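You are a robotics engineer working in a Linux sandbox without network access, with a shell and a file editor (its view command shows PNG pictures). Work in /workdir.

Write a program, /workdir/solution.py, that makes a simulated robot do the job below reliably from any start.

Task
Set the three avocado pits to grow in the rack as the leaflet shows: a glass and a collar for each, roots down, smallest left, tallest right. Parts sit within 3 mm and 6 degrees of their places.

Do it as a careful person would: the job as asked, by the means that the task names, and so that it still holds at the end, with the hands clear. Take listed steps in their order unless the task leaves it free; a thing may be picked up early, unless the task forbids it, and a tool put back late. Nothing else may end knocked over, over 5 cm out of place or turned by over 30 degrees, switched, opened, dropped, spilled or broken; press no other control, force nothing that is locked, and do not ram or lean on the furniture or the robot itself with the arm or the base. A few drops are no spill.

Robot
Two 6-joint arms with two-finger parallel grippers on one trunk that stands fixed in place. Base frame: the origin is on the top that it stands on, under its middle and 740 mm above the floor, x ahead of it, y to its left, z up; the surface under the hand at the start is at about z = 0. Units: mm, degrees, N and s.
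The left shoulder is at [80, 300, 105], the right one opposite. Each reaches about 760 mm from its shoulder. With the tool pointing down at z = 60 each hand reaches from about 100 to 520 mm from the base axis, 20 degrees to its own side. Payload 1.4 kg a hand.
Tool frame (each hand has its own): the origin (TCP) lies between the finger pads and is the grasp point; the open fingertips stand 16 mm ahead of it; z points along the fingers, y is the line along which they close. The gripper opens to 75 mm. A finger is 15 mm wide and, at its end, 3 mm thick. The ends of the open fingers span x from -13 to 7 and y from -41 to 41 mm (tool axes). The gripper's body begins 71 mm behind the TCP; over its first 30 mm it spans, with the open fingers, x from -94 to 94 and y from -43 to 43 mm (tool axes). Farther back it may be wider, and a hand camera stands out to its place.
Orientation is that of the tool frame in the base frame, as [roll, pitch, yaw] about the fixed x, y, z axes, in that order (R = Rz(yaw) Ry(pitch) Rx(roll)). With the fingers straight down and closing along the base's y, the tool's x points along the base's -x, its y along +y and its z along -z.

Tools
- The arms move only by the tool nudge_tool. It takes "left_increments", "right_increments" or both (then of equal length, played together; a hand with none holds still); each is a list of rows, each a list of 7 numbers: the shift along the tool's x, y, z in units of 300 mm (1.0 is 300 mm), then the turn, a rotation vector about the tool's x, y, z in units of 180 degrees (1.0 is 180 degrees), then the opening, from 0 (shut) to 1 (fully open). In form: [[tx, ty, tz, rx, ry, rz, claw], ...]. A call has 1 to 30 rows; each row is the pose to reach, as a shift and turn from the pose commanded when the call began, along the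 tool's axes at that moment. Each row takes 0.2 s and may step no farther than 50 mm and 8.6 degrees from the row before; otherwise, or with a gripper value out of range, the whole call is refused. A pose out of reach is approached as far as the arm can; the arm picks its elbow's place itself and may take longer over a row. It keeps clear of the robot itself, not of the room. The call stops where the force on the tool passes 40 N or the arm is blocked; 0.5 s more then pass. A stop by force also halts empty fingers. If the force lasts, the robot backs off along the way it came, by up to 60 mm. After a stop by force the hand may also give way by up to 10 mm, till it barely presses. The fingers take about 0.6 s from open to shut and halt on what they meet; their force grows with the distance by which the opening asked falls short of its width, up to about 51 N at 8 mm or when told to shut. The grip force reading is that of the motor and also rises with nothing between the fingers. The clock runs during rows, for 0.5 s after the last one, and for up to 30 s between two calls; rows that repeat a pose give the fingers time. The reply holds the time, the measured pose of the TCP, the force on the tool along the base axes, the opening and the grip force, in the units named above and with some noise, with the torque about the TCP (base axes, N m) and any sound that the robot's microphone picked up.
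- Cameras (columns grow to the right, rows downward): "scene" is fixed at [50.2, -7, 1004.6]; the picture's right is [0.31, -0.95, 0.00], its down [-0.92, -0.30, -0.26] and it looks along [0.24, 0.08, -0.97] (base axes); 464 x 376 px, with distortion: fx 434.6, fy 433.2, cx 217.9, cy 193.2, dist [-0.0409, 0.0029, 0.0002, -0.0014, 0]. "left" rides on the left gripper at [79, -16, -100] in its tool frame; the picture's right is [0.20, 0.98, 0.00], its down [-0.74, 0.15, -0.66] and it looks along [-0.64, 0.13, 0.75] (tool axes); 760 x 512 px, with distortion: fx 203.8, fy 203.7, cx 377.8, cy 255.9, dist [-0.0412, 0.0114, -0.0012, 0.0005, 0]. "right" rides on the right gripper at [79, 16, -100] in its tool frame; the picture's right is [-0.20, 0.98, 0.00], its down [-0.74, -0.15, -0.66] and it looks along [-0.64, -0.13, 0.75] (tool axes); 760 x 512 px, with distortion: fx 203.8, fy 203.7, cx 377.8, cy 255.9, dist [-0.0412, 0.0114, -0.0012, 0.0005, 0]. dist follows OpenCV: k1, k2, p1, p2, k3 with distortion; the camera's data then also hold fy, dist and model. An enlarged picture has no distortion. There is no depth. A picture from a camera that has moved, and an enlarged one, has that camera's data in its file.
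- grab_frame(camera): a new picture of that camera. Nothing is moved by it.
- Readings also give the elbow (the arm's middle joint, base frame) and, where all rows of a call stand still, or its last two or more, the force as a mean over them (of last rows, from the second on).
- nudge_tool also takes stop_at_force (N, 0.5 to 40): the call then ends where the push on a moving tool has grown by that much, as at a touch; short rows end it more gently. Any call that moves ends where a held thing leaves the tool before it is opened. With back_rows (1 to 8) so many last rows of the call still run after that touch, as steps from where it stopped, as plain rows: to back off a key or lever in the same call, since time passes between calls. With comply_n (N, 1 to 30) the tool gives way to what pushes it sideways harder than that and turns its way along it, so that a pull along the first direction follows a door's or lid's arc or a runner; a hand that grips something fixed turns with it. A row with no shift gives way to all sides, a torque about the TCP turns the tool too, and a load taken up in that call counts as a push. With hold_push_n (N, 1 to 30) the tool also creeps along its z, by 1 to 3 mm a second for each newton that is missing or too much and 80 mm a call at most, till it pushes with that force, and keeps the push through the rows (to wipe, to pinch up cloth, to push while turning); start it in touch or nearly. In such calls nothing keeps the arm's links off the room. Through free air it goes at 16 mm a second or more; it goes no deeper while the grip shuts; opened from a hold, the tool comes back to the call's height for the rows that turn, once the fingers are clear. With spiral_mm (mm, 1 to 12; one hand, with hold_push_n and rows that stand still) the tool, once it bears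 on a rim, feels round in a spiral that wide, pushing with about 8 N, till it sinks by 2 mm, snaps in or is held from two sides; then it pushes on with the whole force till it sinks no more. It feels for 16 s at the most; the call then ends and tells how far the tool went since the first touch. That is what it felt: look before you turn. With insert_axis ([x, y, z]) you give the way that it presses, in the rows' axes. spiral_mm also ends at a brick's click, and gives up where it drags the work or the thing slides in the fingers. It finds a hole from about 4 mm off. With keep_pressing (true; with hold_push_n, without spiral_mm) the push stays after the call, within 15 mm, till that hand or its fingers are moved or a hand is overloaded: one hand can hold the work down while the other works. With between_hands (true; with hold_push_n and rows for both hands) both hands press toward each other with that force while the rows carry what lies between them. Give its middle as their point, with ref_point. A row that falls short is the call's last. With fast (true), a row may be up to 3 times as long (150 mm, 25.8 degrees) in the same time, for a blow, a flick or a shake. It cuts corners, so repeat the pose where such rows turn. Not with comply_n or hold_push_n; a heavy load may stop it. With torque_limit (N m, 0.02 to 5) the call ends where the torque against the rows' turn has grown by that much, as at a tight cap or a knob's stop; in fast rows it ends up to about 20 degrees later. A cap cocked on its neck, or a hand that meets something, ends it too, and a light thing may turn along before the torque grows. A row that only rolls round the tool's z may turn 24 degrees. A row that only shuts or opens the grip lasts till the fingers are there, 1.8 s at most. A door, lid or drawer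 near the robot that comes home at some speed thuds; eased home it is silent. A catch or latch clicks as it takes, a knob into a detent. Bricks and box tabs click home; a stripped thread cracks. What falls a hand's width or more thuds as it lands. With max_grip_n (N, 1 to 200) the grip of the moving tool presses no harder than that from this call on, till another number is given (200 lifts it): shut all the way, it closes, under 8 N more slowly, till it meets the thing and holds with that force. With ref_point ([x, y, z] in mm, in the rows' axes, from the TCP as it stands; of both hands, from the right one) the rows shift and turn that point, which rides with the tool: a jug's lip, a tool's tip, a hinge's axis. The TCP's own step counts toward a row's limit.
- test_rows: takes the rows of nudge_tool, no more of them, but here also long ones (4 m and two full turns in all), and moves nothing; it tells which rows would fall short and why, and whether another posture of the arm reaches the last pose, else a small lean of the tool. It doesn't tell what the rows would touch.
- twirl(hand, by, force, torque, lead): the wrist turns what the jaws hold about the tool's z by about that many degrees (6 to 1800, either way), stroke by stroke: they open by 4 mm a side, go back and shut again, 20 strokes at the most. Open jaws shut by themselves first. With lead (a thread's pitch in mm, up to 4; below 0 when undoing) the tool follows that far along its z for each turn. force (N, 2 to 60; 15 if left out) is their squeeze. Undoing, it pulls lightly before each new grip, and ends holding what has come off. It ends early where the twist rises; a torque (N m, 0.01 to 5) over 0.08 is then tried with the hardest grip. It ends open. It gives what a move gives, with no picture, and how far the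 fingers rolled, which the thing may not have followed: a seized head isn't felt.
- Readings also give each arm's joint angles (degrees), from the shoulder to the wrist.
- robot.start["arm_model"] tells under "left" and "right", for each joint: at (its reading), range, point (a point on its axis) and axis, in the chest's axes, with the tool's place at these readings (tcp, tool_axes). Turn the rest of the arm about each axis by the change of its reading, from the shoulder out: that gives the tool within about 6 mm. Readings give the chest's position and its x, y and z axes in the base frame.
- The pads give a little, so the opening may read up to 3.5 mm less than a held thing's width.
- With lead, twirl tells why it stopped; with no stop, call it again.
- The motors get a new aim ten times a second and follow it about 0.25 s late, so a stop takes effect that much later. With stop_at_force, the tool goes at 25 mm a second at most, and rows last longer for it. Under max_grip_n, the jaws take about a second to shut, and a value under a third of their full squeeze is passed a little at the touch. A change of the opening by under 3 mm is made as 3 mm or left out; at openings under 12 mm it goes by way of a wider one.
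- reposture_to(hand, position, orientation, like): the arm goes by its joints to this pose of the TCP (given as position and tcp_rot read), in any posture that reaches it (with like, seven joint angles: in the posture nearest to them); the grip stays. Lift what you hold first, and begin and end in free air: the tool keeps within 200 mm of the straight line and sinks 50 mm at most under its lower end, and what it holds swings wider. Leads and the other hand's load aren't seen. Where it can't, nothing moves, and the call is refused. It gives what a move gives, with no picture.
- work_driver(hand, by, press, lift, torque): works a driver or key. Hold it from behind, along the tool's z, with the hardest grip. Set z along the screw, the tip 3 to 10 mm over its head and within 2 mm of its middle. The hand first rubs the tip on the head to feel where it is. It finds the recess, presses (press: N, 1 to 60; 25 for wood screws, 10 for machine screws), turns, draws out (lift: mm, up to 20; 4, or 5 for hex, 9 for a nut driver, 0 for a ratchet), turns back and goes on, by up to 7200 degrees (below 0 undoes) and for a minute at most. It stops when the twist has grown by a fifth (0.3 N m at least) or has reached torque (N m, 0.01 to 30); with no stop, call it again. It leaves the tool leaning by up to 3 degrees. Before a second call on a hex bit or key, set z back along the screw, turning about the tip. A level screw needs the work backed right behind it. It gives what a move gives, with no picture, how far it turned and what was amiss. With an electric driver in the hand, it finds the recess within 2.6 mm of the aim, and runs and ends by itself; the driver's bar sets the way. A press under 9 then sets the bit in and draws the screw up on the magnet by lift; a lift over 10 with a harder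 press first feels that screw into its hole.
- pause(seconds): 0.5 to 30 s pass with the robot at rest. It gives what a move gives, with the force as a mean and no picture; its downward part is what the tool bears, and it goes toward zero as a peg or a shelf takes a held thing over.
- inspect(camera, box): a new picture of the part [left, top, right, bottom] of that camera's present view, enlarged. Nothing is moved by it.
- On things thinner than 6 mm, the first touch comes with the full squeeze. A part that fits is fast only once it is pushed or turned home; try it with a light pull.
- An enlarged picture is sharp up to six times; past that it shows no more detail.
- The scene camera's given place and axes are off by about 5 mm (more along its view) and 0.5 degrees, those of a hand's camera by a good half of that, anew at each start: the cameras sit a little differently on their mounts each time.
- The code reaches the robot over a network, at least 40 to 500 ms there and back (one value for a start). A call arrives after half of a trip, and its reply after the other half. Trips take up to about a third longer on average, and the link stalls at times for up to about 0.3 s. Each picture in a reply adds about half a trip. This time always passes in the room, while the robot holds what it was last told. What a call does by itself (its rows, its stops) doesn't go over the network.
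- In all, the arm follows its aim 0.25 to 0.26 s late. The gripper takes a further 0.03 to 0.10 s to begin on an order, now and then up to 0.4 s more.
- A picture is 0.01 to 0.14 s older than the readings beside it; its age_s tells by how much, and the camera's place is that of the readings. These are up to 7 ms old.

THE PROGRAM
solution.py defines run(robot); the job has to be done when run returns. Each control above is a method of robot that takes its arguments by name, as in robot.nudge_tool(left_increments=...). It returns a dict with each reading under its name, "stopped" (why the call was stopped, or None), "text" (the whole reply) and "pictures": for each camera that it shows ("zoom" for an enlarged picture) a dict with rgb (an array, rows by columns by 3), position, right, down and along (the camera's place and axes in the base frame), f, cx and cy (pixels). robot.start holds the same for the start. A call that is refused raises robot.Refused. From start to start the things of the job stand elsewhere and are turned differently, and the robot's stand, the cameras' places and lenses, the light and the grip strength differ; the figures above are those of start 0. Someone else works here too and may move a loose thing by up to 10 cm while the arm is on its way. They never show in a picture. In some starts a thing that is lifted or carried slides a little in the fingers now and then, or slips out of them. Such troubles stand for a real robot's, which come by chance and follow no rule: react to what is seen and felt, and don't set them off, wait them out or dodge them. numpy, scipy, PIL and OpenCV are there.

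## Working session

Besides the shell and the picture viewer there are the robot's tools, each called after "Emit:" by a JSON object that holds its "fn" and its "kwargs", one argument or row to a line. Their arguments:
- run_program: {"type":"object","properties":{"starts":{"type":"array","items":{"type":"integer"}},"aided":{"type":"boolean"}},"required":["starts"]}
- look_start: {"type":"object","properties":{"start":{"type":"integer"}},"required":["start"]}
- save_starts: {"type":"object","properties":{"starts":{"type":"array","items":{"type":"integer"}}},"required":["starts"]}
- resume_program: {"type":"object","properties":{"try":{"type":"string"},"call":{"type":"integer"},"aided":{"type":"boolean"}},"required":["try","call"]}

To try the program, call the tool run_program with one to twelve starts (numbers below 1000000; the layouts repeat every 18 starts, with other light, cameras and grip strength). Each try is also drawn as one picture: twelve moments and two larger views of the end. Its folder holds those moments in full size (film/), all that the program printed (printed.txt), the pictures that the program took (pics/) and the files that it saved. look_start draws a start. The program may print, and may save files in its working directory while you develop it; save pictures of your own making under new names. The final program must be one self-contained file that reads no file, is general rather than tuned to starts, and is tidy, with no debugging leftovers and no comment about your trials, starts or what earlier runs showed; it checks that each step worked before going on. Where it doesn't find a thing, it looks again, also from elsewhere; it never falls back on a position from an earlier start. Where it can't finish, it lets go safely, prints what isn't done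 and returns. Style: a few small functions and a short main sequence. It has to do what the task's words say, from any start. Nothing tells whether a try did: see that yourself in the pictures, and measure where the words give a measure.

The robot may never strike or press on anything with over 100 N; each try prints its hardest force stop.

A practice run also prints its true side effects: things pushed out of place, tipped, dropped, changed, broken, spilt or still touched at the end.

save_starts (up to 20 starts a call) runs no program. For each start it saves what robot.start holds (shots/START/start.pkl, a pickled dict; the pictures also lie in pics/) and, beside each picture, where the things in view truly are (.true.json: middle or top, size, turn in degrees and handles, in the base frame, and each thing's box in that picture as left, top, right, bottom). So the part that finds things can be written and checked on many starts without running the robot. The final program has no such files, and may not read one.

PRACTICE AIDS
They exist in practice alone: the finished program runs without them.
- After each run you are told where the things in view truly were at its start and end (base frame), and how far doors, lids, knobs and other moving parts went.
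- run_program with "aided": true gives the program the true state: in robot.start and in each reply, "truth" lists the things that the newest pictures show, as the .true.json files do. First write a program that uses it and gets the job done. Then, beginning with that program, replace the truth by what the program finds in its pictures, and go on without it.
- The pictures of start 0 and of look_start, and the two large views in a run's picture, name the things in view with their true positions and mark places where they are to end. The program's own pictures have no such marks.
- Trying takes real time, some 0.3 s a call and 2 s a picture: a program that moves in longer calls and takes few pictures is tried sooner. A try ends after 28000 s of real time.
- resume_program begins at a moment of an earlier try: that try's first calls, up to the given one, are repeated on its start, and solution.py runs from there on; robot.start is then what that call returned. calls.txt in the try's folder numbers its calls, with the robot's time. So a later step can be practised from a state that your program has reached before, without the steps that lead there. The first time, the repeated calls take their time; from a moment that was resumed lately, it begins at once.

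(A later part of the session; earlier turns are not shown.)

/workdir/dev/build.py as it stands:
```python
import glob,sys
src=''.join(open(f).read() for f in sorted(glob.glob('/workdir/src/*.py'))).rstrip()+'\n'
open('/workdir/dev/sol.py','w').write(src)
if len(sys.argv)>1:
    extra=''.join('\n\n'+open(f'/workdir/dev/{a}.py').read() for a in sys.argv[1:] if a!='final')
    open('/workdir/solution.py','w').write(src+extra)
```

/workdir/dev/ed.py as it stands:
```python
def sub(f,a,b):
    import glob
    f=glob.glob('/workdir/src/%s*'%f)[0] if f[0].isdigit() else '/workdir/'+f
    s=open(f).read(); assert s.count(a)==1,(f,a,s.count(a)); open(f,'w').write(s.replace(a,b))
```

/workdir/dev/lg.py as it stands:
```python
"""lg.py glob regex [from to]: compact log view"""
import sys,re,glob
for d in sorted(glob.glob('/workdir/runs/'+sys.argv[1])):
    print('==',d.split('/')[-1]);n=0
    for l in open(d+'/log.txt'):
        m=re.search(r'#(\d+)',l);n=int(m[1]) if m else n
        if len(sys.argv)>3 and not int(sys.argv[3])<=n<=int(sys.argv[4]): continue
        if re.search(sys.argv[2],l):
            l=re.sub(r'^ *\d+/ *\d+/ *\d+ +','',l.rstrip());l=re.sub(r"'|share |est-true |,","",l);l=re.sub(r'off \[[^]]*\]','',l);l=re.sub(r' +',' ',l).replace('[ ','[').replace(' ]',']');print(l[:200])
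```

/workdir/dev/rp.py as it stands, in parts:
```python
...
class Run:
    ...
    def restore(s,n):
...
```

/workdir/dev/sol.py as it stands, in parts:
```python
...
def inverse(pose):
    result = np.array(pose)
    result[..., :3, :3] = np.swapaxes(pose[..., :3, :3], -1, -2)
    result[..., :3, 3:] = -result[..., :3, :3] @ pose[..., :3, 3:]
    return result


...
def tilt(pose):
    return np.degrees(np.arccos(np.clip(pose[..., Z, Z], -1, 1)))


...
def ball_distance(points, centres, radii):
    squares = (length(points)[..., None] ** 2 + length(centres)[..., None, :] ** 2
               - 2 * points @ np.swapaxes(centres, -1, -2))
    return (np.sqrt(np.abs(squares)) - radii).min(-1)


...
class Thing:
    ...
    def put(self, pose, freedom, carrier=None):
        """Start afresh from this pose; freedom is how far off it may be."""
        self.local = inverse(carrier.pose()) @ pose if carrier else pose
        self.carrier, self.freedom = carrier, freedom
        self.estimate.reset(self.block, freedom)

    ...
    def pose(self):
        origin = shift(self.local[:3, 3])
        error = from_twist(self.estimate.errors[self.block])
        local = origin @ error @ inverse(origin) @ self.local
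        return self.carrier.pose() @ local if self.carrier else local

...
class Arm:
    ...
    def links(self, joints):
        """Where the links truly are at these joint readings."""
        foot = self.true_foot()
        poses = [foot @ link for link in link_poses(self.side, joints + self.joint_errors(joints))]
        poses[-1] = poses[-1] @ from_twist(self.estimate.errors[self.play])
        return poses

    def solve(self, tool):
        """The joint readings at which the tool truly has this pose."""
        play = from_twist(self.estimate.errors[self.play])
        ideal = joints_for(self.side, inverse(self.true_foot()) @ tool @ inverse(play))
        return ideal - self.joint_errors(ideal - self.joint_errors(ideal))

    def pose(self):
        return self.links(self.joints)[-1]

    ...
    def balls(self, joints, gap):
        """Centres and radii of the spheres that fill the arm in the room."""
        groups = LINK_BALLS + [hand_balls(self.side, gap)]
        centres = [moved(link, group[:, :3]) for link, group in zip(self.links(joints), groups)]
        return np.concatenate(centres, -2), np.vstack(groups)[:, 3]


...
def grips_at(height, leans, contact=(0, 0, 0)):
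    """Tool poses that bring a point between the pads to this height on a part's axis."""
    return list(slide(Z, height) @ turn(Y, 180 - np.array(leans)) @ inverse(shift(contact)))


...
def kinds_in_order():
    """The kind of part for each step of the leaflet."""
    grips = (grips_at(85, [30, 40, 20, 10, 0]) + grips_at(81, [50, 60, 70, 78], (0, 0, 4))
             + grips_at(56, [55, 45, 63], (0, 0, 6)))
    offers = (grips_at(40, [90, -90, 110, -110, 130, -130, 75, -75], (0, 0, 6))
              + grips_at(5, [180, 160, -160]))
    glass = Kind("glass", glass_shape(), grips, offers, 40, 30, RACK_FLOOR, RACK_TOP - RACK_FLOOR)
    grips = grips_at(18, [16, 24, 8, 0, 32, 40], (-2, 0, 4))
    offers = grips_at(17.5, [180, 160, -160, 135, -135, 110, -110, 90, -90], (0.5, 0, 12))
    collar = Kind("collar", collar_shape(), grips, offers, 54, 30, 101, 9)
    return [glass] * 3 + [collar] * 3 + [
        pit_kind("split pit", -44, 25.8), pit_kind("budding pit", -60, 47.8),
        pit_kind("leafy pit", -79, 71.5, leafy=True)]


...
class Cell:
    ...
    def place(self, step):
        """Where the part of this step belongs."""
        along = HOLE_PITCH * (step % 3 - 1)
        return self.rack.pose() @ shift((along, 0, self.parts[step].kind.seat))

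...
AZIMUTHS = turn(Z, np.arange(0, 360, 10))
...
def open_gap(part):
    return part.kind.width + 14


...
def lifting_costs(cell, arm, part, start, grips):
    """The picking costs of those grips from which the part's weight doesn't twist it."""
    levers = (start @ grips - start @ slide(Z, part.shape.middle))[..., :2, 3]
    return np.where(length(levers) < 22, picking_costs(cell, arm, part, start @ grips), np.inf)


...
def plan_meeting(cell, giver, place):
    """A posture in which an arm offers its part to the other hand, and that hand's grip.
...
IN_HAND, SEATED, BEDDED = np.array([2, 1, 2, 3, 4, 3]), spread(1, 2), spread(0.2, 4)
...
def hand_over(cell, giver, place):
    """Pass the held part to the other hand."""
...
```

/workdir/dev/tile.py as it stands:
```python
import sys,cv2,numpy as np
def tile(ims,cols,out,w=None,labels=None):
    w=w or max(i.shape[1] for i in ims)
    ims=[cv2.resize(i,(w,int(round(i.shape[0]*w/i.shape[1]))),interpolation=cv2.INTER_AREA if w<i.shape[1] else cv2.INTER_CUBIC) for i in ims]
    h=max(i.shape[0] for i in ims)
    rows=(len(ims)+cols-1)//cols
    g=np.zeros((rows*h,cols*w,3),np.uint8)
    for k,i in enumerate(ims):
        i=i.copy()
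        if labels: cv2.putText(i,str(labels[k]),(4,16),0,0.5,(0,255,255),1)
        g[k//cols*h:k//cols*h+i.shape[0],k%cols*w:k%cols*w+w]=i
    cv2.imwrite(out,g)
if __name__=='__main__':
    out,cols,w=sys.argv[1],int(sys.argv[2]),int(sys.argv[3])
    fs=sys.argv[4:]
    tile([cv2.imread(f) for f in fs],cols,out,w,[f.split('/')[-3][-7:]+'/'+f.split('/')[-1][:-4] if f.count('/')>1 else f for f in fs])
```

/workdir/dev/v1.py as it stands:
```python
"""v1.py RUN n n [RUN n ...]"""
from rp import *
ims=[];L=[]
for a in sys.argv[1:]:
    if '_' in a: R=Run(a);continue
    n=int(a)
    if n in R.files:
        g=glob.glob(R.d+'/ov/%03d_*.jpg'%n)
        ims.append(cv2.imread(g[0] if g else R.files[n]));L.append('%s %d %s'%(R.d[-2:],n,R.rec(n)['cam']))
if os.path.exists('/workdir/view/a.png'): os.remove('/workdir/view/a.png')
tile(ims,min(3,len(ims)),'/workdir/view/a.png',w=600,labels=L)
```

Emit:
{"fn": "run_program", "kwargs": {
  "starts": [17,18,19,24,33,22],
  "aided": true
}}

```text
start 17: the program ran to its end; ended at 562 s after 475 calls; force stops 0; side effects: none; picture: runs/027_start17/film.png
truly, at the start (base frame, mm): sprouting rack middle [287.0, -28.0, 41.0], turned -86.0 degrees; tall glass middle [398.0, 63.0, 45.0], turned -11.0 degrees; pit collar middle [140.0, 36.0, 12.0], turned -158.0 degrees; tall glass middle [327.0, 206.0, 45.0], turned 164.0 degrees; pit collar middle [163.0, 178.0, 12.0], turned -65.0 degrees; tall glass middle [418.0, 251.0, 45.0], turned -157.0 degrees; pit collar middle [298.0, 286.0, 12.0], turned -102.0 degrees; split avocado pit middle [249.0, -216.0, 17.0], turned -8.0 degrees; budding avocado pit middle [158.0, -217.0, 17.0], turned -8.0 degrees; leafy avocado pit middle [357.0, -270.0, 17.0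], turned 41.0 degrees; cup lid middle [382.0, 370.0, 11.0], turned -90.0 degrees; red cup middle [292.0, 374.0, 23.0], turned -90.0 degrees; purple cup middle [382.0, 463.0, 23.0], turned -90.0 degrees; white cup middle [292.0, 463.0, 23.0], turned -90.0 degrees; cup lid middle [202.0, 366.0, 11.0], turned -90.0 degrees; yellow cup middle [382.0, 552.0, 23.0], turned -90.0 degrees
truly, at the end (base frame, mm): sprouting rack middle [287.0, -28.0, 41.0], turned -86.0 degrees; tall glass middle [287.0, -28.0, 65.0], turned -30.0 degrees; pit collar middle [293.0, -106.0, 113.0], turned 109.0 degrees; tall glass middle [293.0, -106.0, 65.0], turned 105.0 degrees; pit collar middle [287.0, -28.0, 113.0], turned -108.0 degrees; tall glass middle [282.0, 49.0, 65.0], turned 166.0 degrees; pit collar middle [282.0, 49.0, 113.0], turned -115.0 degrees; split avocado pit middle [249.0, -216.0, 17.0], turned -8.0 degrees; budding avocado pit middle [158.0, -217.0, 17.0], turned -8.0 degrees; leafy avocado pit middle [357.0, -270.0, 17.0], turned 41.0 degrees
Setback: the glass doesn't go in.
Setback: the right arm fell short: dropped.
All parts are in place.

start 18: the program ran to its end; ended at 651 s after 463 calls; force stops 0; side effects: none; picture: runs/027_start18/film.png
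truly, at the start (base frame, mm): sprouting rack middle [273.0, -29.0, 41.0], turned 13.0 degrees; tall glass middle [347.0, 177.0, 45.0], turned 158.0 degrees; pit collar middle [263.0, 96.0, 12.0], turned -77.0 degrees; tall glass middle [548.0, 304.0, 45.0], turned -79.0 degrees; pit collar middle [267.0, 223.0, 12.0], turned -121.0 degrees; tall glass middle [422.0, 251.0, 45.0], turned 50.0 degrees; pit collar middle [277.0, 319.0, 12.0], turned -72.0 degrees; split avocado pit middle [238.0, -180.0, 17.0], turned 18.0 degrees; budding avocado pit middle [154.0, -191.0, 17.0], turned 49.0 degrees; leafy avocado pit middle [403.0, -209.0, 17.0], turned 35.0 degrees; red cup middle [342.0, 424.0, 23.0], turned -90.0 degrees; cup lid middle [432.0, 420.0, 11.0], turned -90.0 degrees; cup lid middle [252.0, 416.0, 11.0], turned -90.0 degrees; purple cup middle [432.0, 513.0, 23.0], turned -90.0 degrees; white cup middle [342.0, 513.0, 23.0], turned -90.0 degrees; cup lid middle [252.0, 509.0, 11.0], turned -90.0 degrees
truly, at the end (base frame, mm): sprouting rack middle [272.0, -30.0, 41.0], turned 13.0 degrees; tall glass middle [196.0, -46.0, 65.0], turned 118.0 degrees; pit collar middle [197.0, -46.0, 113.0], turned -74.0 degrees; tall glass middle [272.0, -30.0, 65.0], turned -116.0 degrees; pit collar middle [272.0, -30.0, 113.0], turned -89.0 degrees; pit collar middle [348.0, -12.0, 113.0], turned -102.0 degrees; split avocado pit middle [238.0, -180.0, 17.0], turned 18.0 degrees; budding avocado pit middle [154.0, -191.0, 17.0], turned 49.0 degrees; leafy avocado pit middle [403.0, -209.0, 17.0], turned 35.0 degrees
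Setback: the left arm fell short: dropped.
Setback: no grip takes the glass to its place.
Setback: the left arm fell short: dropped.
Setback: the left arm fell short: dropped.
All parts are in place.

start 19: the program ran to its end; ended at 731 s after 462 calls; force stops 0; side effects: none; picture: runs/027_start19/film.png
truly, at the start (base frame, mm): sprouting rack middle [266.0, -173.0, 41.0], turned 164.0 degrees; tall glass middle [292.0, 34.0, 45.0], turned -26.0 degrees; pit collar middle [195.0, -28.0, 12.0], turned -8.0 degrees; tall glass middle [434.0, -49.0, 45.0], turned 59.0 degrees; pit collar middle [339.0, 144.0, 12.0], turned -95.0 degrees; tall glass middle [524.0, 66.0, 45.0], turned -102.0 degrees; pit collar middle [419.0, 50.0, 12.0], turned 16.0 degrees; split avocado pit middle [328.0, -347.0, 17.0], turned -13.0 degrees; budding avocado pit middle [244.0, -427.0, 17.0], turned 21.0 degrees; leafy avocado pit middle [436.0, -388.0, 17.0], turned 41.0 degrees; purple cup middle [432.0, 313.0, 23.0], turned -90.0 degrees; white cup middle [342.0, 313.0, 23.0], turned -90.0 degrees; red cup middle [342.0, 224.0, 23.0], turned -90.0 degrees; cup lid middle [432.0, 220.0, 11.0], turned -90.0 degrees; yellow cup middle [432.0, 402.0, 23.0], turned -90.0 degrees; green cup middle [342.0, 402.0, 23.0], turned -90.0 degrees
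truly, at the end (base frame, mm): sprouting rack middle [266.0, -173.0, 41.0], turned 164.0 degrees; tall glass middle [265.0, -173.0, 65.0], turned -71.0 degrees; pit collar middle [266.0, -173.0, 113.0], turned -120.0 degrees; tall glass middle [341.0, -195.0, 65.0], turned 51.0 degrees; pit collar middle [191.0, -151.0, 113.0], turned -102.0 degrees; tall glass middle [191.0, -151.0, 65.0], turned -144.0 degrees; pit collar middle [341.0, -195.0, 113.0], turned -32.0 degrees; split avocado pit middle [328.0, -347.0, 17.0], turned -13.0 degrees; budding avocado pit middle [244.0, -427.0, 17.0], turned 21.0 degrees; leafy avocado pit middle [436.0, -388.0, 17.0], turned 41.0 degrees; white cup middle [342.0, 313.0, 23.0], turned -90.0 degrees
Setback: the right arm fell short: dropped.
Setback: the left arm fell short: dropped.
Setback: the collar isn't where it was.
Setback: the right arm fell short: dropped.
Setback: the left arm fell short: dropped.
All parts are in place.

start 24: the program ran to its end; ended at 731 s after 480 calls; force stops 0; side effects: none; picture: runs/027_start24/film.png
truly, at the start (base frame, mm): sprouting rack middle [370.0, -61.0, 41.0], turned 174.0 degrees; tall glass middle [333.0, 102.0, 45.0], turned 161.0 degrees; tall glass middle [457.0, 151.0, 45.0], turned -132.0 degrees; pit collar middle [323.0, 181.0, 12.0], turned -100.0 degrees; tall glass middle [496.0, 293.0, 45.0], turned 92.0 degrees; pit collar middle [420.0, 246.0, 12.0], turned -37.0 degrees; split avocado pit middle [275.0, -231.0, 17.0], turned 16.0 degrees; budding avocado pit middle [184.0, -212.0, 17.0], turned 22.0 degrees; leafy avocado pit middle [452.0, -225.0, 17.0], turned 53.0 degrees; red cup middle [342.0, 424.0, 23.0], turned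 -90.0 degrees; cup lid middle [432.0, 420.0, 11.0], turned -90.0 degrees; cup lid middle [252.0, 416.0, 11.0], turned -90.0 degrees; purple cup middle [432.0, 513.0, 23.0], turned -90.0 degrees; white cup middle [342.0, 513.0, 23.0], turned -90.0 degrees; cup lid middle [252.0, 509.0, 11.0], turned -90.0 degrees; yellow cup middle [432.0, 602.0, 23.0], turned -90.0 degrees
truly, at the end (base frame, mm): sprouting rack middle [370.0, -61.0, 41.0], turned 174.0 degrees; tall glass middle [370.0, -61.0, 65.0], turned 150.0 degrees; pit collar middle [293.0, -53.0, 113.0], turned -17.0 degrees; tall glass middle [293.0, -53.0, 65.0], turned 108.0 degrees; pit collar middle [447.0, -69.0, 113.0], turned -175.0 degrees; tall glass middle [447.0, -69.0, 65.0], turned 31.0 degrees; pit collar middle [371.0, -61.0, 113.0], turned 129.0 degrees; split avocado pit middle [275.0, -231.0, 17.0], turned 16.0 degrees; budding avocado pit middle [184.0, -212.0, 17.0], turned 22.0 degrees; leafy avocado pit middle [452.0, -225.0, 17.0], turned 53.0 degrees
Setback: the right arm fell short: dropped.
Setback: the left arm fell short: dropped.
Setback: the left arm fell short: dropped.
Setback: the left arm fell short: dropped.
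All parts are in place.

start 33: the program ran to its end; ended at 869 s after 622 calls; force stops 0; side effects: none; picture: runs/027_start33/film.png
truly, at the start (base frame, mm): sprouting rack middle [321.0, -70.0, 41.0], turned 6.0 degrees; tall glass middle [330.0, 120.0, 45.0], turned 52.0 degrees; pit collar middle [220.0, 56.0, 12.0], turned 7.0 degrees; tall glass middle [456.0, 148.0, 45.0], turned 133.0 degrees; pit collar middle [213.0, 161.0, 12.0], turned -116.0 degrees; tall glass middle [371.0, 191.0, 45.0], turned -81.0 degrees; pit collar middle [298.0, 222.0, 12.0], turned 12.0 degrees; split avocado pit middle [366.0, -255.0, 17.0], turned 27.0 degrees; budding avocado pit middle [231.0, -348.0, 17.0], turned 49.0 degrees; leafy avocado pit middle [454.0, -269.0, 17.0], turned 37.0 degrees; red cup middle [342.0, 324.0, 23.0], turned -90.0 degrees; cup lid middle [432.0, 320.0, 11.0], turned -90.0 degrees; purple cup middle [432.0, 413.0, 23.0], turned -90.0 degrees; white cup middle [342.0, 413.0, 23.0], turned -90.0 degrees; cup lid middle [252.0, 316.0, 11.0], turned -90.0 degrees; cup lid middle [252.0, 409.0, 11.0], turned -90.0 degrees
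truly, at the end (base frame, mm): sprouting rack middle [321.0, -70.0, 41.0], turned 6.0 degrees; tall glass middle [243.0, -80.0, 65.0], turned 50.0 degrees; pit collar middle [398.0, -61.0, 113.0], turned -6.0 degrees; tall glass middle [398.0, -61.0, 65.0], turned 42.0 degrees; pit collar middle [244.0, -79.0, 113.0], turned -92.0 degrees; tall glass middle [320.0, -71.0, 65.0], turned -38.0 degrees; pit collar middle [320.0, -71.0, 113.0], turned -163.0 degrees; split avocado pit middle [366.0, -255.0, 17.0], turned 27.0 degrees; budding avocado pit middle [231.0, -348.0, 17.0], turned 49.0 degrees; leafy avocado pit middle [454.0, -269.0, 17.0], turned 37.0 degrees; red cup middle [342.0, 324.0, 23.0], turned -90.0 degrees; white cup middle [342.0, 413.0, 23.0], turned -90.0 degrees
Setback: the left arm fell short: dropped.
Setback: the left arm fell short: dropped.
Setback: the glass is the other way round.
Setback: no grip takes the glass to its place.
Setback: no grip takes the glass to its place.
Setback: no grip takes the glass to its place.
Setback: the left arm fell short: dropped.
Setback: the right arm fell short: dropped.
Setback: the right arm fell short: dropped.
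All parts are in place.

start 22: the program ran to its end; ended at 609 s after 468 calls; force stops 0; side effects: none; picture: runs/027_start22/film.png
truly, at the start (base frame, mm): sprouting rack middle [306.0, -38.0, 41.0], turned -3.0 degrees; tall glass middle [350.0, 98.0, 45.0], turned -37.0 degrees; pit collar middle [244.0, 81.0, 12.0], turned -127.0 degrees; tall glass middle [455.0, 86.0, 45.0], turned -85.0 degrees; pit collar middle [144.0, 157.0, 12.0], turned 160.0 degrees; tall glass middle [438.0, 241.0, 45.0], turned -17.0 degrees; split avocado pit middle [472.0, -175.0, 17.0], turned 37.0 degrees; budding avocado pit middle [252.0, -279.0, 17.0], turned 29.0 degrees; leafy avocado pit middle [419.0, -338.0, 17.0], turned 63.0 degrees; red cup middle [342.0, 324.0, 23.0], turned -90.0 degrees; cup lid middle [432.0, 320.0, 11.0], turned -90.0 degrees; purple cup middle [432.0, 413.0, 23.0], turned -90.0 degrees; white cup middle [342.0, 413.0, 23.0], turned -90.0 degrees; cup lid middle [252.0, 316.0, 11.0], turned -90.0 degrees; cup lid middle [252.0, 409.0, 11.0], turned -90.0 degrees; yellow cup middle [432.0, 502.0, 23.0], turned -90.0 degrees
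truly, at the end (base frame, mm): sprouting rack middle [306.0, -38.0, 41.0], turned -3.0 degrees; pit collar middle [229.0, -35.0, 113.0], turned -140.0 degrees; pit collar middle [384.0, -42.0, 113.0], turned 47.0 degrees; split avocado pit middle [472.0, -175.0, 17.0], turned 37.0 degrees; budding avocado pit middle [252.0, -279.0, 17.0], turned 29.0 degrees; leafy avocado pit middle [419.0, -338.0, 17.0], turned 63.0 degrees; red cup middle [342.0, 324.0, 23.0], turned -90.0 degrees
Setback: the left arm fell short: dropped.
Setback: the left arm fell short: dropped.
Setback: the collar isn't where it was.
All parts are in place.
```

```bash
cd /workdir/dev; python3 lg.py '027*' 'DROP|MEET|END|CRASH|SETBACK.*(grip|way round|go in|where|other hand)|IDENT #[1-9][0-9][0-9]' | cut -c1-125
```

```text
== 027_start17
SETBACK #97 the glass doesnt go in
DROP #102 glass from [321.7 209.7 92.7] [([239.0 192.0 20.0] 90)]
IDENT #115 [258.5 159.] 13 [345.] glass tilt 90
MEET #250 left [20.4 -4.3 104.5 10.1 43.7 67.4] lean 50
DROP #360 collar from [188.6 1.4 99.3] [([124.0 -69.0 12.0] 180)]
IDENT #373 [119.5 -70.4] 12 [250.] collar tilt 180
MEET #437 right [30.4 -15.7 136.2 -53.5 45.5 52.6] lean 32
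END [(tall 0) (pit c 0) (tall 0) (pit c 0) (tall 0) (pit c 0)]
== 027_start18
DROP #72 glass from [344.1 45.8 107.6] [([416.0 50.0 20.0] 90)]
SETBACK #172 no grip takes the glass to its place
IDENT #184 [377. 70.5] 10 [310.] glass tilt 90
MEET #211 left [37.5 -26.6 117.5 20. 66.9 -29.4] lean 40
DROP #321 collar from [292.7 155.4 99.] [([265.0 208.0 12.0] 0)]
IDENT #334 [266. 210.] 16 [236.] collar tilt 0
DROP #402 collar from [364.8 140.9 125.6] [([359.0 177.0 12.0] 0)]
IDENT #414 [356. 180.] 48 [239.] collar tilt 0
END [(tall 0) (pit c 0) (tall 0) (pit c 0) (tall 0) (pit c 0)]
== 027_start19
DROP #112 glass from [292.1 -122.4 108.2] [([297.0 -76.0 45.0] 0)]
IDENT #124 [302. -78.] 7 [317.] glass tilt 0
DROP #198 glass from [214.5 -159.6 134.2] [([211.0 -332.0 20.0] 90)]
IDENT #210 [218. -381.] 13 [301.] glass tilt 90
MEET #228 right [36.7 -10.6 125.2 -24.7 54.5 -71.4] lean 50
SETBACK #272 the collar isnt where it was
IDENT #284 [357.1 51.5] 50 [231.] collar tilt 0
DROP #355 collar from [269.5 -174. 140.7] [([266.0 -173.0 113.0] 0)]
IDENT #367 [315.1 -248.5] 6 [-49.] rejected collar
IDENT #369 [236.9 474.] 6 [-211.] rejected collar
IDENT #371 [384.4 705.5] 7 [-90.] rejected collar
IDENT #373 [269.2 -174.1] 1 [199.] collar tilt 0
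DROP #413 collar from [326.9 14.9 106.6] [([338.0 62.0 12.0] 0)]
IDENT #426 [338. 60.] 22 [238.] collar tilt 0
END [(tall 0) (pit c 0) (tall 0) (pit c 0) (tall 0) (pit c 0)]
== 027_start22
DROP #117 glass from [382.1 4. 108.9] [([439.0 236.0 20.0] 90)]
IDENT #129 [396.5 222.4] 8 [380.] glass tilt 90
MEET #196 left [34.9 -12.5 111.6 11.1 61.6 -57.5] lean 40
DROP #264 collar from [241.7 -16.1 138.5] [([266.0 43.0 19.0] 46)]
IDENT #275 [230. 594.] 11 [-42.] rejected collar
IDENT #277 [236. 54.] 15 [-92.] rejected collar
IDENT #279 [288.4 18.] 6 [111.] collar tilt 46
SETBACK #330 the collar isnt where it was
IDENT #342 [243.1 62.5] 4 [-3.] rejected collar
IDENT #343 [236.9 570.] 8 [-120.] rejected collar
IDENT #345 [243.6 24.] 4 [-197.] rejected collar
IDENT #347 [307.3 -44.4] 1 [-322.] rejected collar
IDENT #349 [385.2 -48.] 1 [-282.] rejected collar
IDENT #359 [233.5 58.9] 20 [210.] collar tilt 0
END [(tall 0) (pit c 0) (tall 0) (pit c 0) (tall 0) (pit c 0)]
== 027_start24
DROP #72 glass from [449.9 -72.9 113.3] [([393.0 100.0 20.0] 90) ([462.0 173.0 45.0] 0)]
DROP #107 glass from [480.7 32.8 101.6] [([354.0 95.0 20.0] 90) ([507.0 129.0 20.0] 90)]
IDENT #119 [494.4 163.5] 12 [298.] glass tilt 90
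DROP #140 glass from [464.6 -48.4 112.5] [([354.0 95.0 20.0] 90) ([507.0 129.0 20.0] 90) ([488.0 8.0 45.0] 0)]
IDENT #152 [482. 6.] 14 [210.] glass tilt 0
MEET #216 left [15.2 -12.9 127.8 1.9 41.7 93.7] lean 30
MEET #274 left [37.2 -1.6 97. 51.8 78.9 85.3] lean 40
DROP #340 collar from [452.2 -54.9 141.9] [([411.0 177.0 12.0] 0)]
IDENT #352 [407.5 163.6] 13 [228.] collar tilt 0
END [(tall 0) (pit c 0) (tall 0) (pit c 0) (tall 0) (pit c 0)]
== 027_start33
DROP #110 glass from [377.1 56.3 100.5] [([463.0 76.0 20.0] 90)]
IDENT #122 [419. 78.] 7 [373.] glass tilt 90
DROP #145 glass from [322.7 -72. 112.1] [([356.0 31.0 20.0] 90) ([463.0 76.0 20.0] 90)]
IDENT #157 [356. 75.] 6 [215.] glass tilt 90
MEET #175 right [24.5 0.3 102.8 14.2 44.8 -13.7] lean 50
SETBACK #220 the glass is the other way round
SETBACK #225 no grip takes the glass to its place
IDENT #235 [339.1 64.8] 12 [339.] glass tilt 90
SETBACK #247 no grip takes the glass to its place
IDENT #259 [356. 75.] 12 [348.] glass tilt 90
SETBACK #260 no grip takes the glass to its place
IDENT #272 [356. 75.] 8 [287.] glass tilt 91
MEET #294 right [37.1 -14.7 118.6 4. 85. -25.4] lean 40
DROP #364 collar from [301. 16.8 124.5] []
IDENT #376 [310.5 142.4] 25 [123.] collar tilt 180
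DROP #403 collar from [242.4 -50.3 139.2] []
IDENT #415 [196.5 22.4] 14 [177.] collar tilt 180
DROP #442 collar from [244.8 65.7 112.2] []
IDENT #455 [236. 102.] 42 [234.] collar tilt 0
MEET #514 left [33.4 -28.3 122.2 -13. 50.4 7.4] lean 32
MEET #583 left [22.9 -21.6 141.7 -57.6 43.2 31.5] lean 32
END [(tall 0) (pit c 0) (tall 0) (pit c 0) (tall 0) (pit c 0)]
```

```bash
cd /workdir/dev && python3 lg.py '027_start17' '.' 88 100 | cut -c1-170; python3 lg.py '027_start17' '.' 437 452 | grep -v ' s ' | cut -c1-150; python3 lg.py '027_start33' 'glass|PICK' 207 226 | cut -c1-130;  python3 lg.py '026_start51' '.' 184 188 | cut -c1-190; python3 v1.py 027_start17 254 255 256 257 441 442 443 444 027_start33 219 220 258 259 027_start18 183
```

```text
== 027_start17
#88 l follow 2 at [281.6 53.3 172.5] err [0.1 -1.6 -1.] F [0.3 0.1 -0.1] gap 38.8
#89 l follow 2 at [282.2 54.3 174.6] err [0.4 -0.4 1.2] F [0.4 -0.7 -1.7] gap 38.8
#90 l rack [0.98] n 161 [0.5 5.8 0.] tilt 0.2/0
#90 l glass0 [0.93] n 196 [0. 6.2 0.3] tilt 0.3/0
#91 r rack [0.98] n 234 [0.4 5.8 0.] tilt 0.2/0
#91 r glass0 [0.95] n 180 [0.1 6.2 0.4] tilt 0.4/0
#92 s rack [0.98] n 265 [0.4 5.8 0.] tilt 0.2/0
#92 s glass0 [0.97] n 119 [0. 6.2 0.4] tilt 0.4/0
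#93 l follow 2 at [280.9 56.1 168.9] err [-0.6 0.8 0.1] F [1.2 -1.1 0.2] gap 38.8
#94 l follow 2 at [281.9 55.8 168.3] err [0.5 0.2 -0.4] F [0.2 -0.3 -0.2] gap 38.8
#95 l follow 2 at [281.9 55.7 168.6] err [0.2 0.2 0.] F [-0.1 0.9 -1.7] gap 38.8
#96 {stopped: "stopped in row 5 (left hand): the force on the tool changed by as much as was asked; the commanded pose now lies on the rows line as far along as the tool 
#96 l lower 16 at [281.9 53.5 162.4] err [0.5 -1.5 57.] F [-1.3 1. -1.6] gap 38.8 {stop_at_force: 18}
#97 l follow 4 at [280.9 55.5 198.7] err [-1. -0.1 0.] F [-0.6 0.2 -1.7] gap 38.8
SETBACK #97 the glass doesnt go in
#98 {heard: thud}
#99 l follow 4 at [321.6 209.3 176.6] err [0.6 -0.6 0.5] F [0.3 0.4 0.5] gap 0.0
== 027_start17
MEET #437 right [30.4 -15.7 136.2 -53.5 45.5 52.6] lean 32
#438 r follow 25 at [298.5 9.8 318.8] err [-0. -1.2 -1.5] F [-1.4 -0.5 -0.3] gap 52.8
#439 l follow 19 at [279.5 76.7 359.6] err [-0.5 0.4 2.9] F [-0.4 0. -0.5] gap 67.6
#441 l collar3 [0.99] n 98 [-0. 5.1 -0.6] tilt 75.2/75
#442 l follow 4 at [285.8 49.3 337.7] err [-0.5 -2.4 -3.4] F [0.3 0.2 -1.8] gap 67.6
#443 l follow 2 at [286.8 51.3 340.9] err [0.7 0.3 0.8] F [-0.6 -0.4 -1.4] gap 67.6
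#444 l collar3 [0.96] n 98 [0.3 6. -0.2] tilt 75.3/75
#445 l follow 3 at [293.9 30.6 329.5] err [-1.1 1.7 2.3] F [-0.2 0.3 0.6] gap 67.6
#446 l follow 2 at [294.8 29.2 325.7] err [0.2 -0.2 -2.] F [0.7 0.1 0.6] gap 67.6
#447 l follow 2 at [297.4 24.2 323.9] err [0.7 0.2 -0.1] F [0.3 0.4 0.] gap 67.6
#448 l set_fingers 5 at [298.1 24. 323.7] err [0.7 -0.2 -0.3] F [-0.9 1. -0.4] gap 53.2 {max_grip_n: 30}
#449 r set_fingers 5 at [298.1 10.3 320.3] err [0.1 0.3 1.2] F [-0.2 0.5 1.1] gap 67.6
#450 r follow 6 at [286.7 -51.3 305.4] err [1.6 -0.1 1.9] F [0.5 0.1 0.4] gap 67.6
#451 r follow 18 at [317.4 -292. 478.8] err [-0.3 0.9 0.6] F [-0.1 0.2 -1.5] gap 67.6
#452 l collar3 [0.95] n 92 [-1.8 5.2 0.6] tilt 75.4/75
== 027_start33
#210 l glass1 [0.88] n 180 [1.5 -0.5 0.5] tilt 0.5/0
#211 r glass1 [0.90] n 78 [1.4 -1. 0.1] tilt 0.4/0
#212 s glass1 [0.91] n 47 [1.3 -1. 0.1] tilt 0.4/0
CHECK #212 glass True [-0.7 -0.9 -0.] [1.3 -1. 0.1] tilt 0.4/0
#213 s glass2 [0.95] n 123 [-0.8 0.2 0.1] tilt 89.9/90
PICK #214 left glass lean 130 [349.1 75.8 20.]
#217 s glass2 [0.88] n 121 [-0.9 0.2 0.1] tilt 89.9/90
#219 l glass2 [0.69 0.69 0.66] n 156 [-0.9 0.2 0.] tilt 90.0/90
SETBACK #220 the glass is the other way round
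#225 s glass2 [0.98] n 212 [-0.6 -0.2 0.] tilt 90.0/90
SETBACK #225 no grip takes the glass to its place
== 026_start51
#184 l collar3 [0.99] n 87 
#185 s collar3 [0.87] n 47 
#186 l travel 13 at [248.7 -77.4 160.5] err [-1.3 0.3 -0.7] F [-0.8 4.2 -2.3] gap 53.0
#187 {right hand out of reach approached as far as the arm can: row 7 (row 7: the arm would meet the other arm; short by 11.0 mm and 2.0 degrees)}
#187 r travel 13 at [218.8 -180.6 385.5] err [87.7 -48.1 116.8] F [0.2 -0.4 -2.3] gap 54.2
SETBACK #187 the right arm fell short: right hand out of reach approached as far as the arm can
#188 l travel 12 at [392.5 153. 60.1] err [-1.7 0.3 0.2] F [-2.6 1. -1.2] gap 53.0
```

View /workdir/view/a.png

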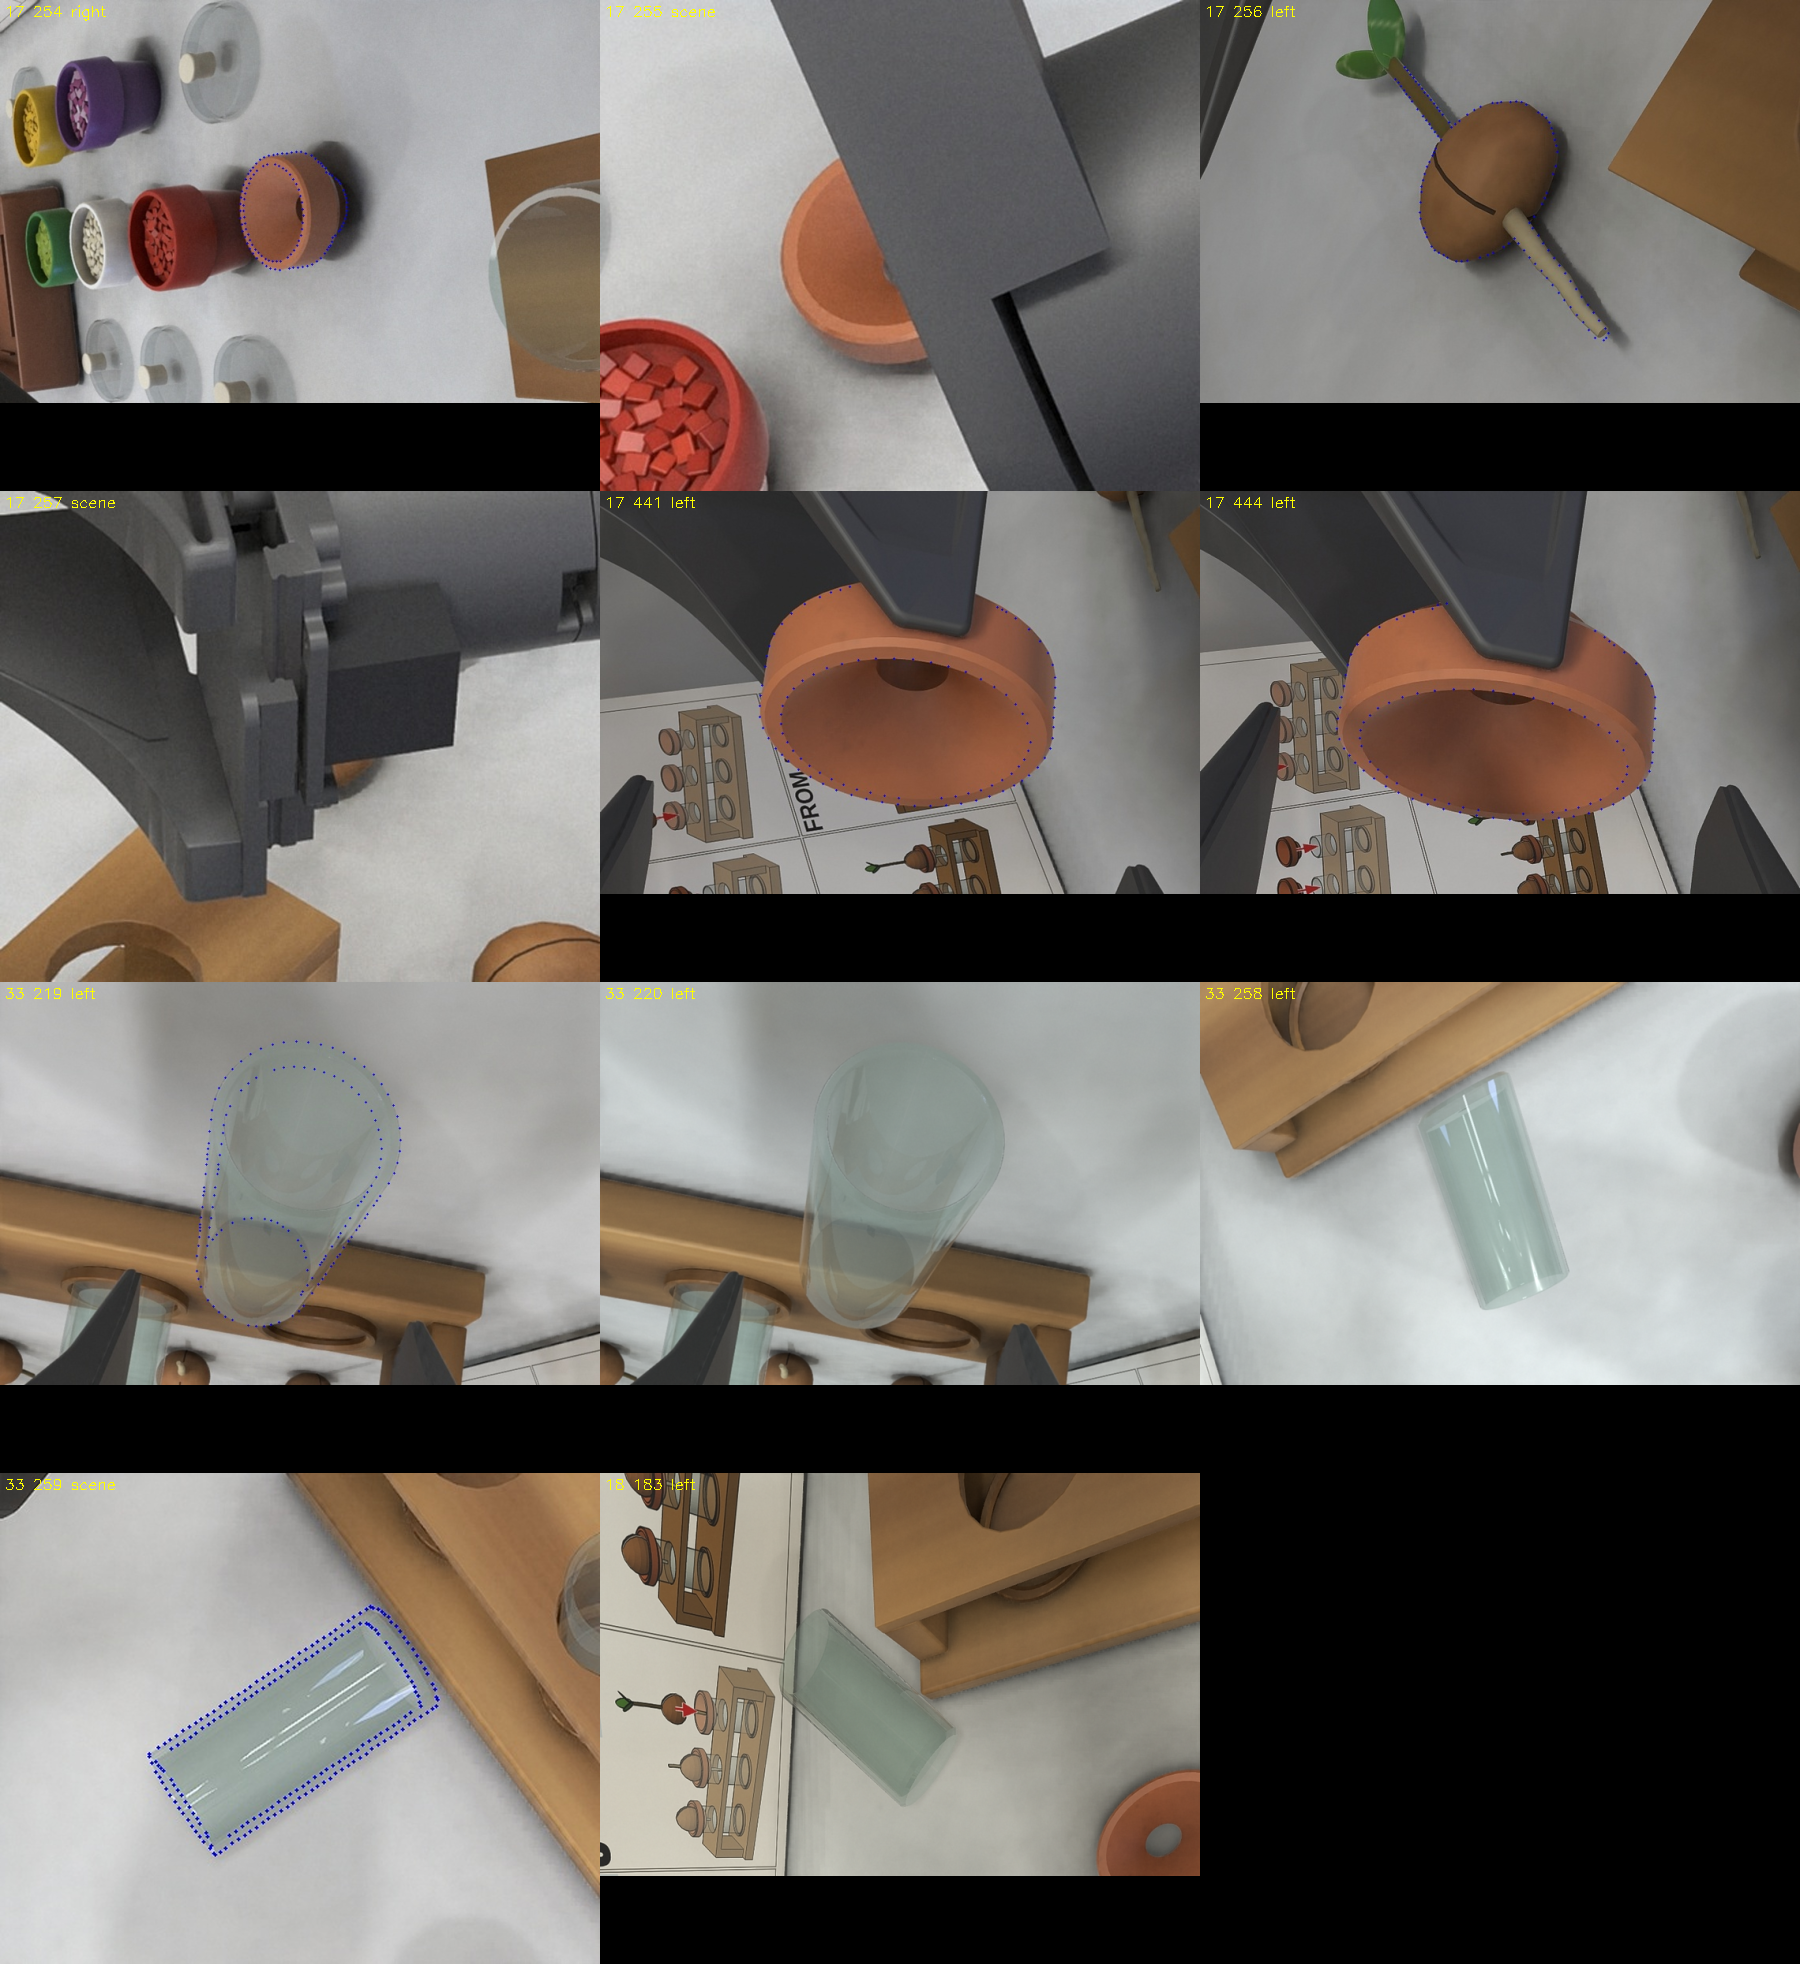

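```bash
cd /workdir/dev && cat > d5.py <<'E'
from rp import *
L=[90,-90,110,-110,70,-70,130,-130,50,-50]
for d,n in [('027_start33','247_setback'),('027_start18','172_setback'),('026_start37','193_setback')]:
    R=Run(d);c=R.cell;m=max(k for k in R.ns if k<=int(n[:3]));R.restore(m)
    g=[p for p in c.parts[:3] if p.known and tilt(p.pose())>45][0]
    for h in (40,60,27):
        G=AZIMUTHS[:,None]@grips_at(h,L,(0,0,6))
        print(d,h,np.min([lifting_costs(c,a,g,g.pose(),G).min(0) for a in c.arms],0).round())
E
python3 d5.py
```

```text
027_start33 40 [inf inf inf inf inf  9. inf inf inf  6.]
027_start33 60 [14. inf inf inf inf  7. inf inf inf  6.]
027_start33 27 [inf inf inf inf inf inf inf inf inf  7.]
027_start18 40 [inf inf inf inf inf inf inf inf inf inf]
027_start18 60 [inf inf inf inf inf inf inf inf inf inf]
027_start18 27 [inf inf inf inf inf inf inf inf inf inf]
026_start37 40 [inf  9.  9. 10. inf inf  8. inf inf inf]
026_start37 60 [inf 10. inf  9. inf inf  8. inf inf inf]
026_start37 27 [inf 10.  8. 10. inf inf  8. inf inf inf]
```

```bash
cd /workdir/dev && cat > d6.py <<'E'
from rp import *
R=Run('027_start33');c=R.cell;R.restore(213)
g=c.parts[2];a=c.arms[0]
def test(g,G,step):
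    out=[]
    for grip in G:
        g.put(a.pose()@inverse(grip),IN_HAND,a);a.held=g
        try:
            q,k=plan_meeting(c,a,c.place(step));t=c.arms[1];P=a.links(q)[-1]@inverse(grip)
            cs,rs=t.balls(t.solve(P@k),open_gap(g));out.append(int((ball_distance(cs,*a.balls(q,open_gap(g)))-rs).min()))
        except Setback: out.append(None)
    return out
L=[90,-90,70,-70,50,-50]
if sys.argv[1]=='a':
    for h in (40,58): print(h,test(g,grips_at(h,L,(0,0,6)),2))
else:
    g.local=None;c.setbacks=9;print(test(c.parts[3],c.parts[3].kind.offers,3))
E
export OMP_NUM_THREADS=1; python3 d6.py a & python3 d6.py b; wait
```

```text
40 [10, 32, None, 17, None, 8]
58 [None, 19, None, 8, None, None]
[32, 26, 30, 21, 24, 14, 26, None, 22]
```

```bash
cd /workdir/dev && cat > /tmp/e4.py <<'E'
from ed import sub
sub('50','''             + grips_at(56, [55, 45, 63], (0, 0, 6)))
    offers = (grips_at(40, [90, -90, 110, -110, 130, -130, 75, -75], (0, 0, 6))
              + grips_at(5, [180, 160, -160]))''','''             + grips_at(60, [55, 45, 65], (0, 0, 6)))
    offers = (grips_at(40, [-90, 110, -110, 130, -130, -70], (0, 0, 6))
              + grips_at(28, [90, 75, -50], (0, 0, 6)) + grips_at(58, [-90, -110, 120], (0, 0, 6))
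              + grips_at(5, [180, 160, -160]))''')
sub('50','110, -110, 90, -90], (0.5, 0, 12))','110, -110, -90], (0.5, 0, 12))')
sub('dev/d6.py','''    for h in (40,58): print(h,test(g,grips_at(h,L,(0,0,6)),2))''','''    print(test(g,g.kind.offers,2))''')
E
PYTHONPATH=. python3 /tmp/e4.py; python3 build.py; python3 d6.py a
```

```text
[29, 25, 32, 31, 36, 16, 19, 8, 16, 21, 25, 15, 53, 52, 46]
```

```bash
cd /workdir/dev && python3 build.py hooks
```

```text
(no output)
```

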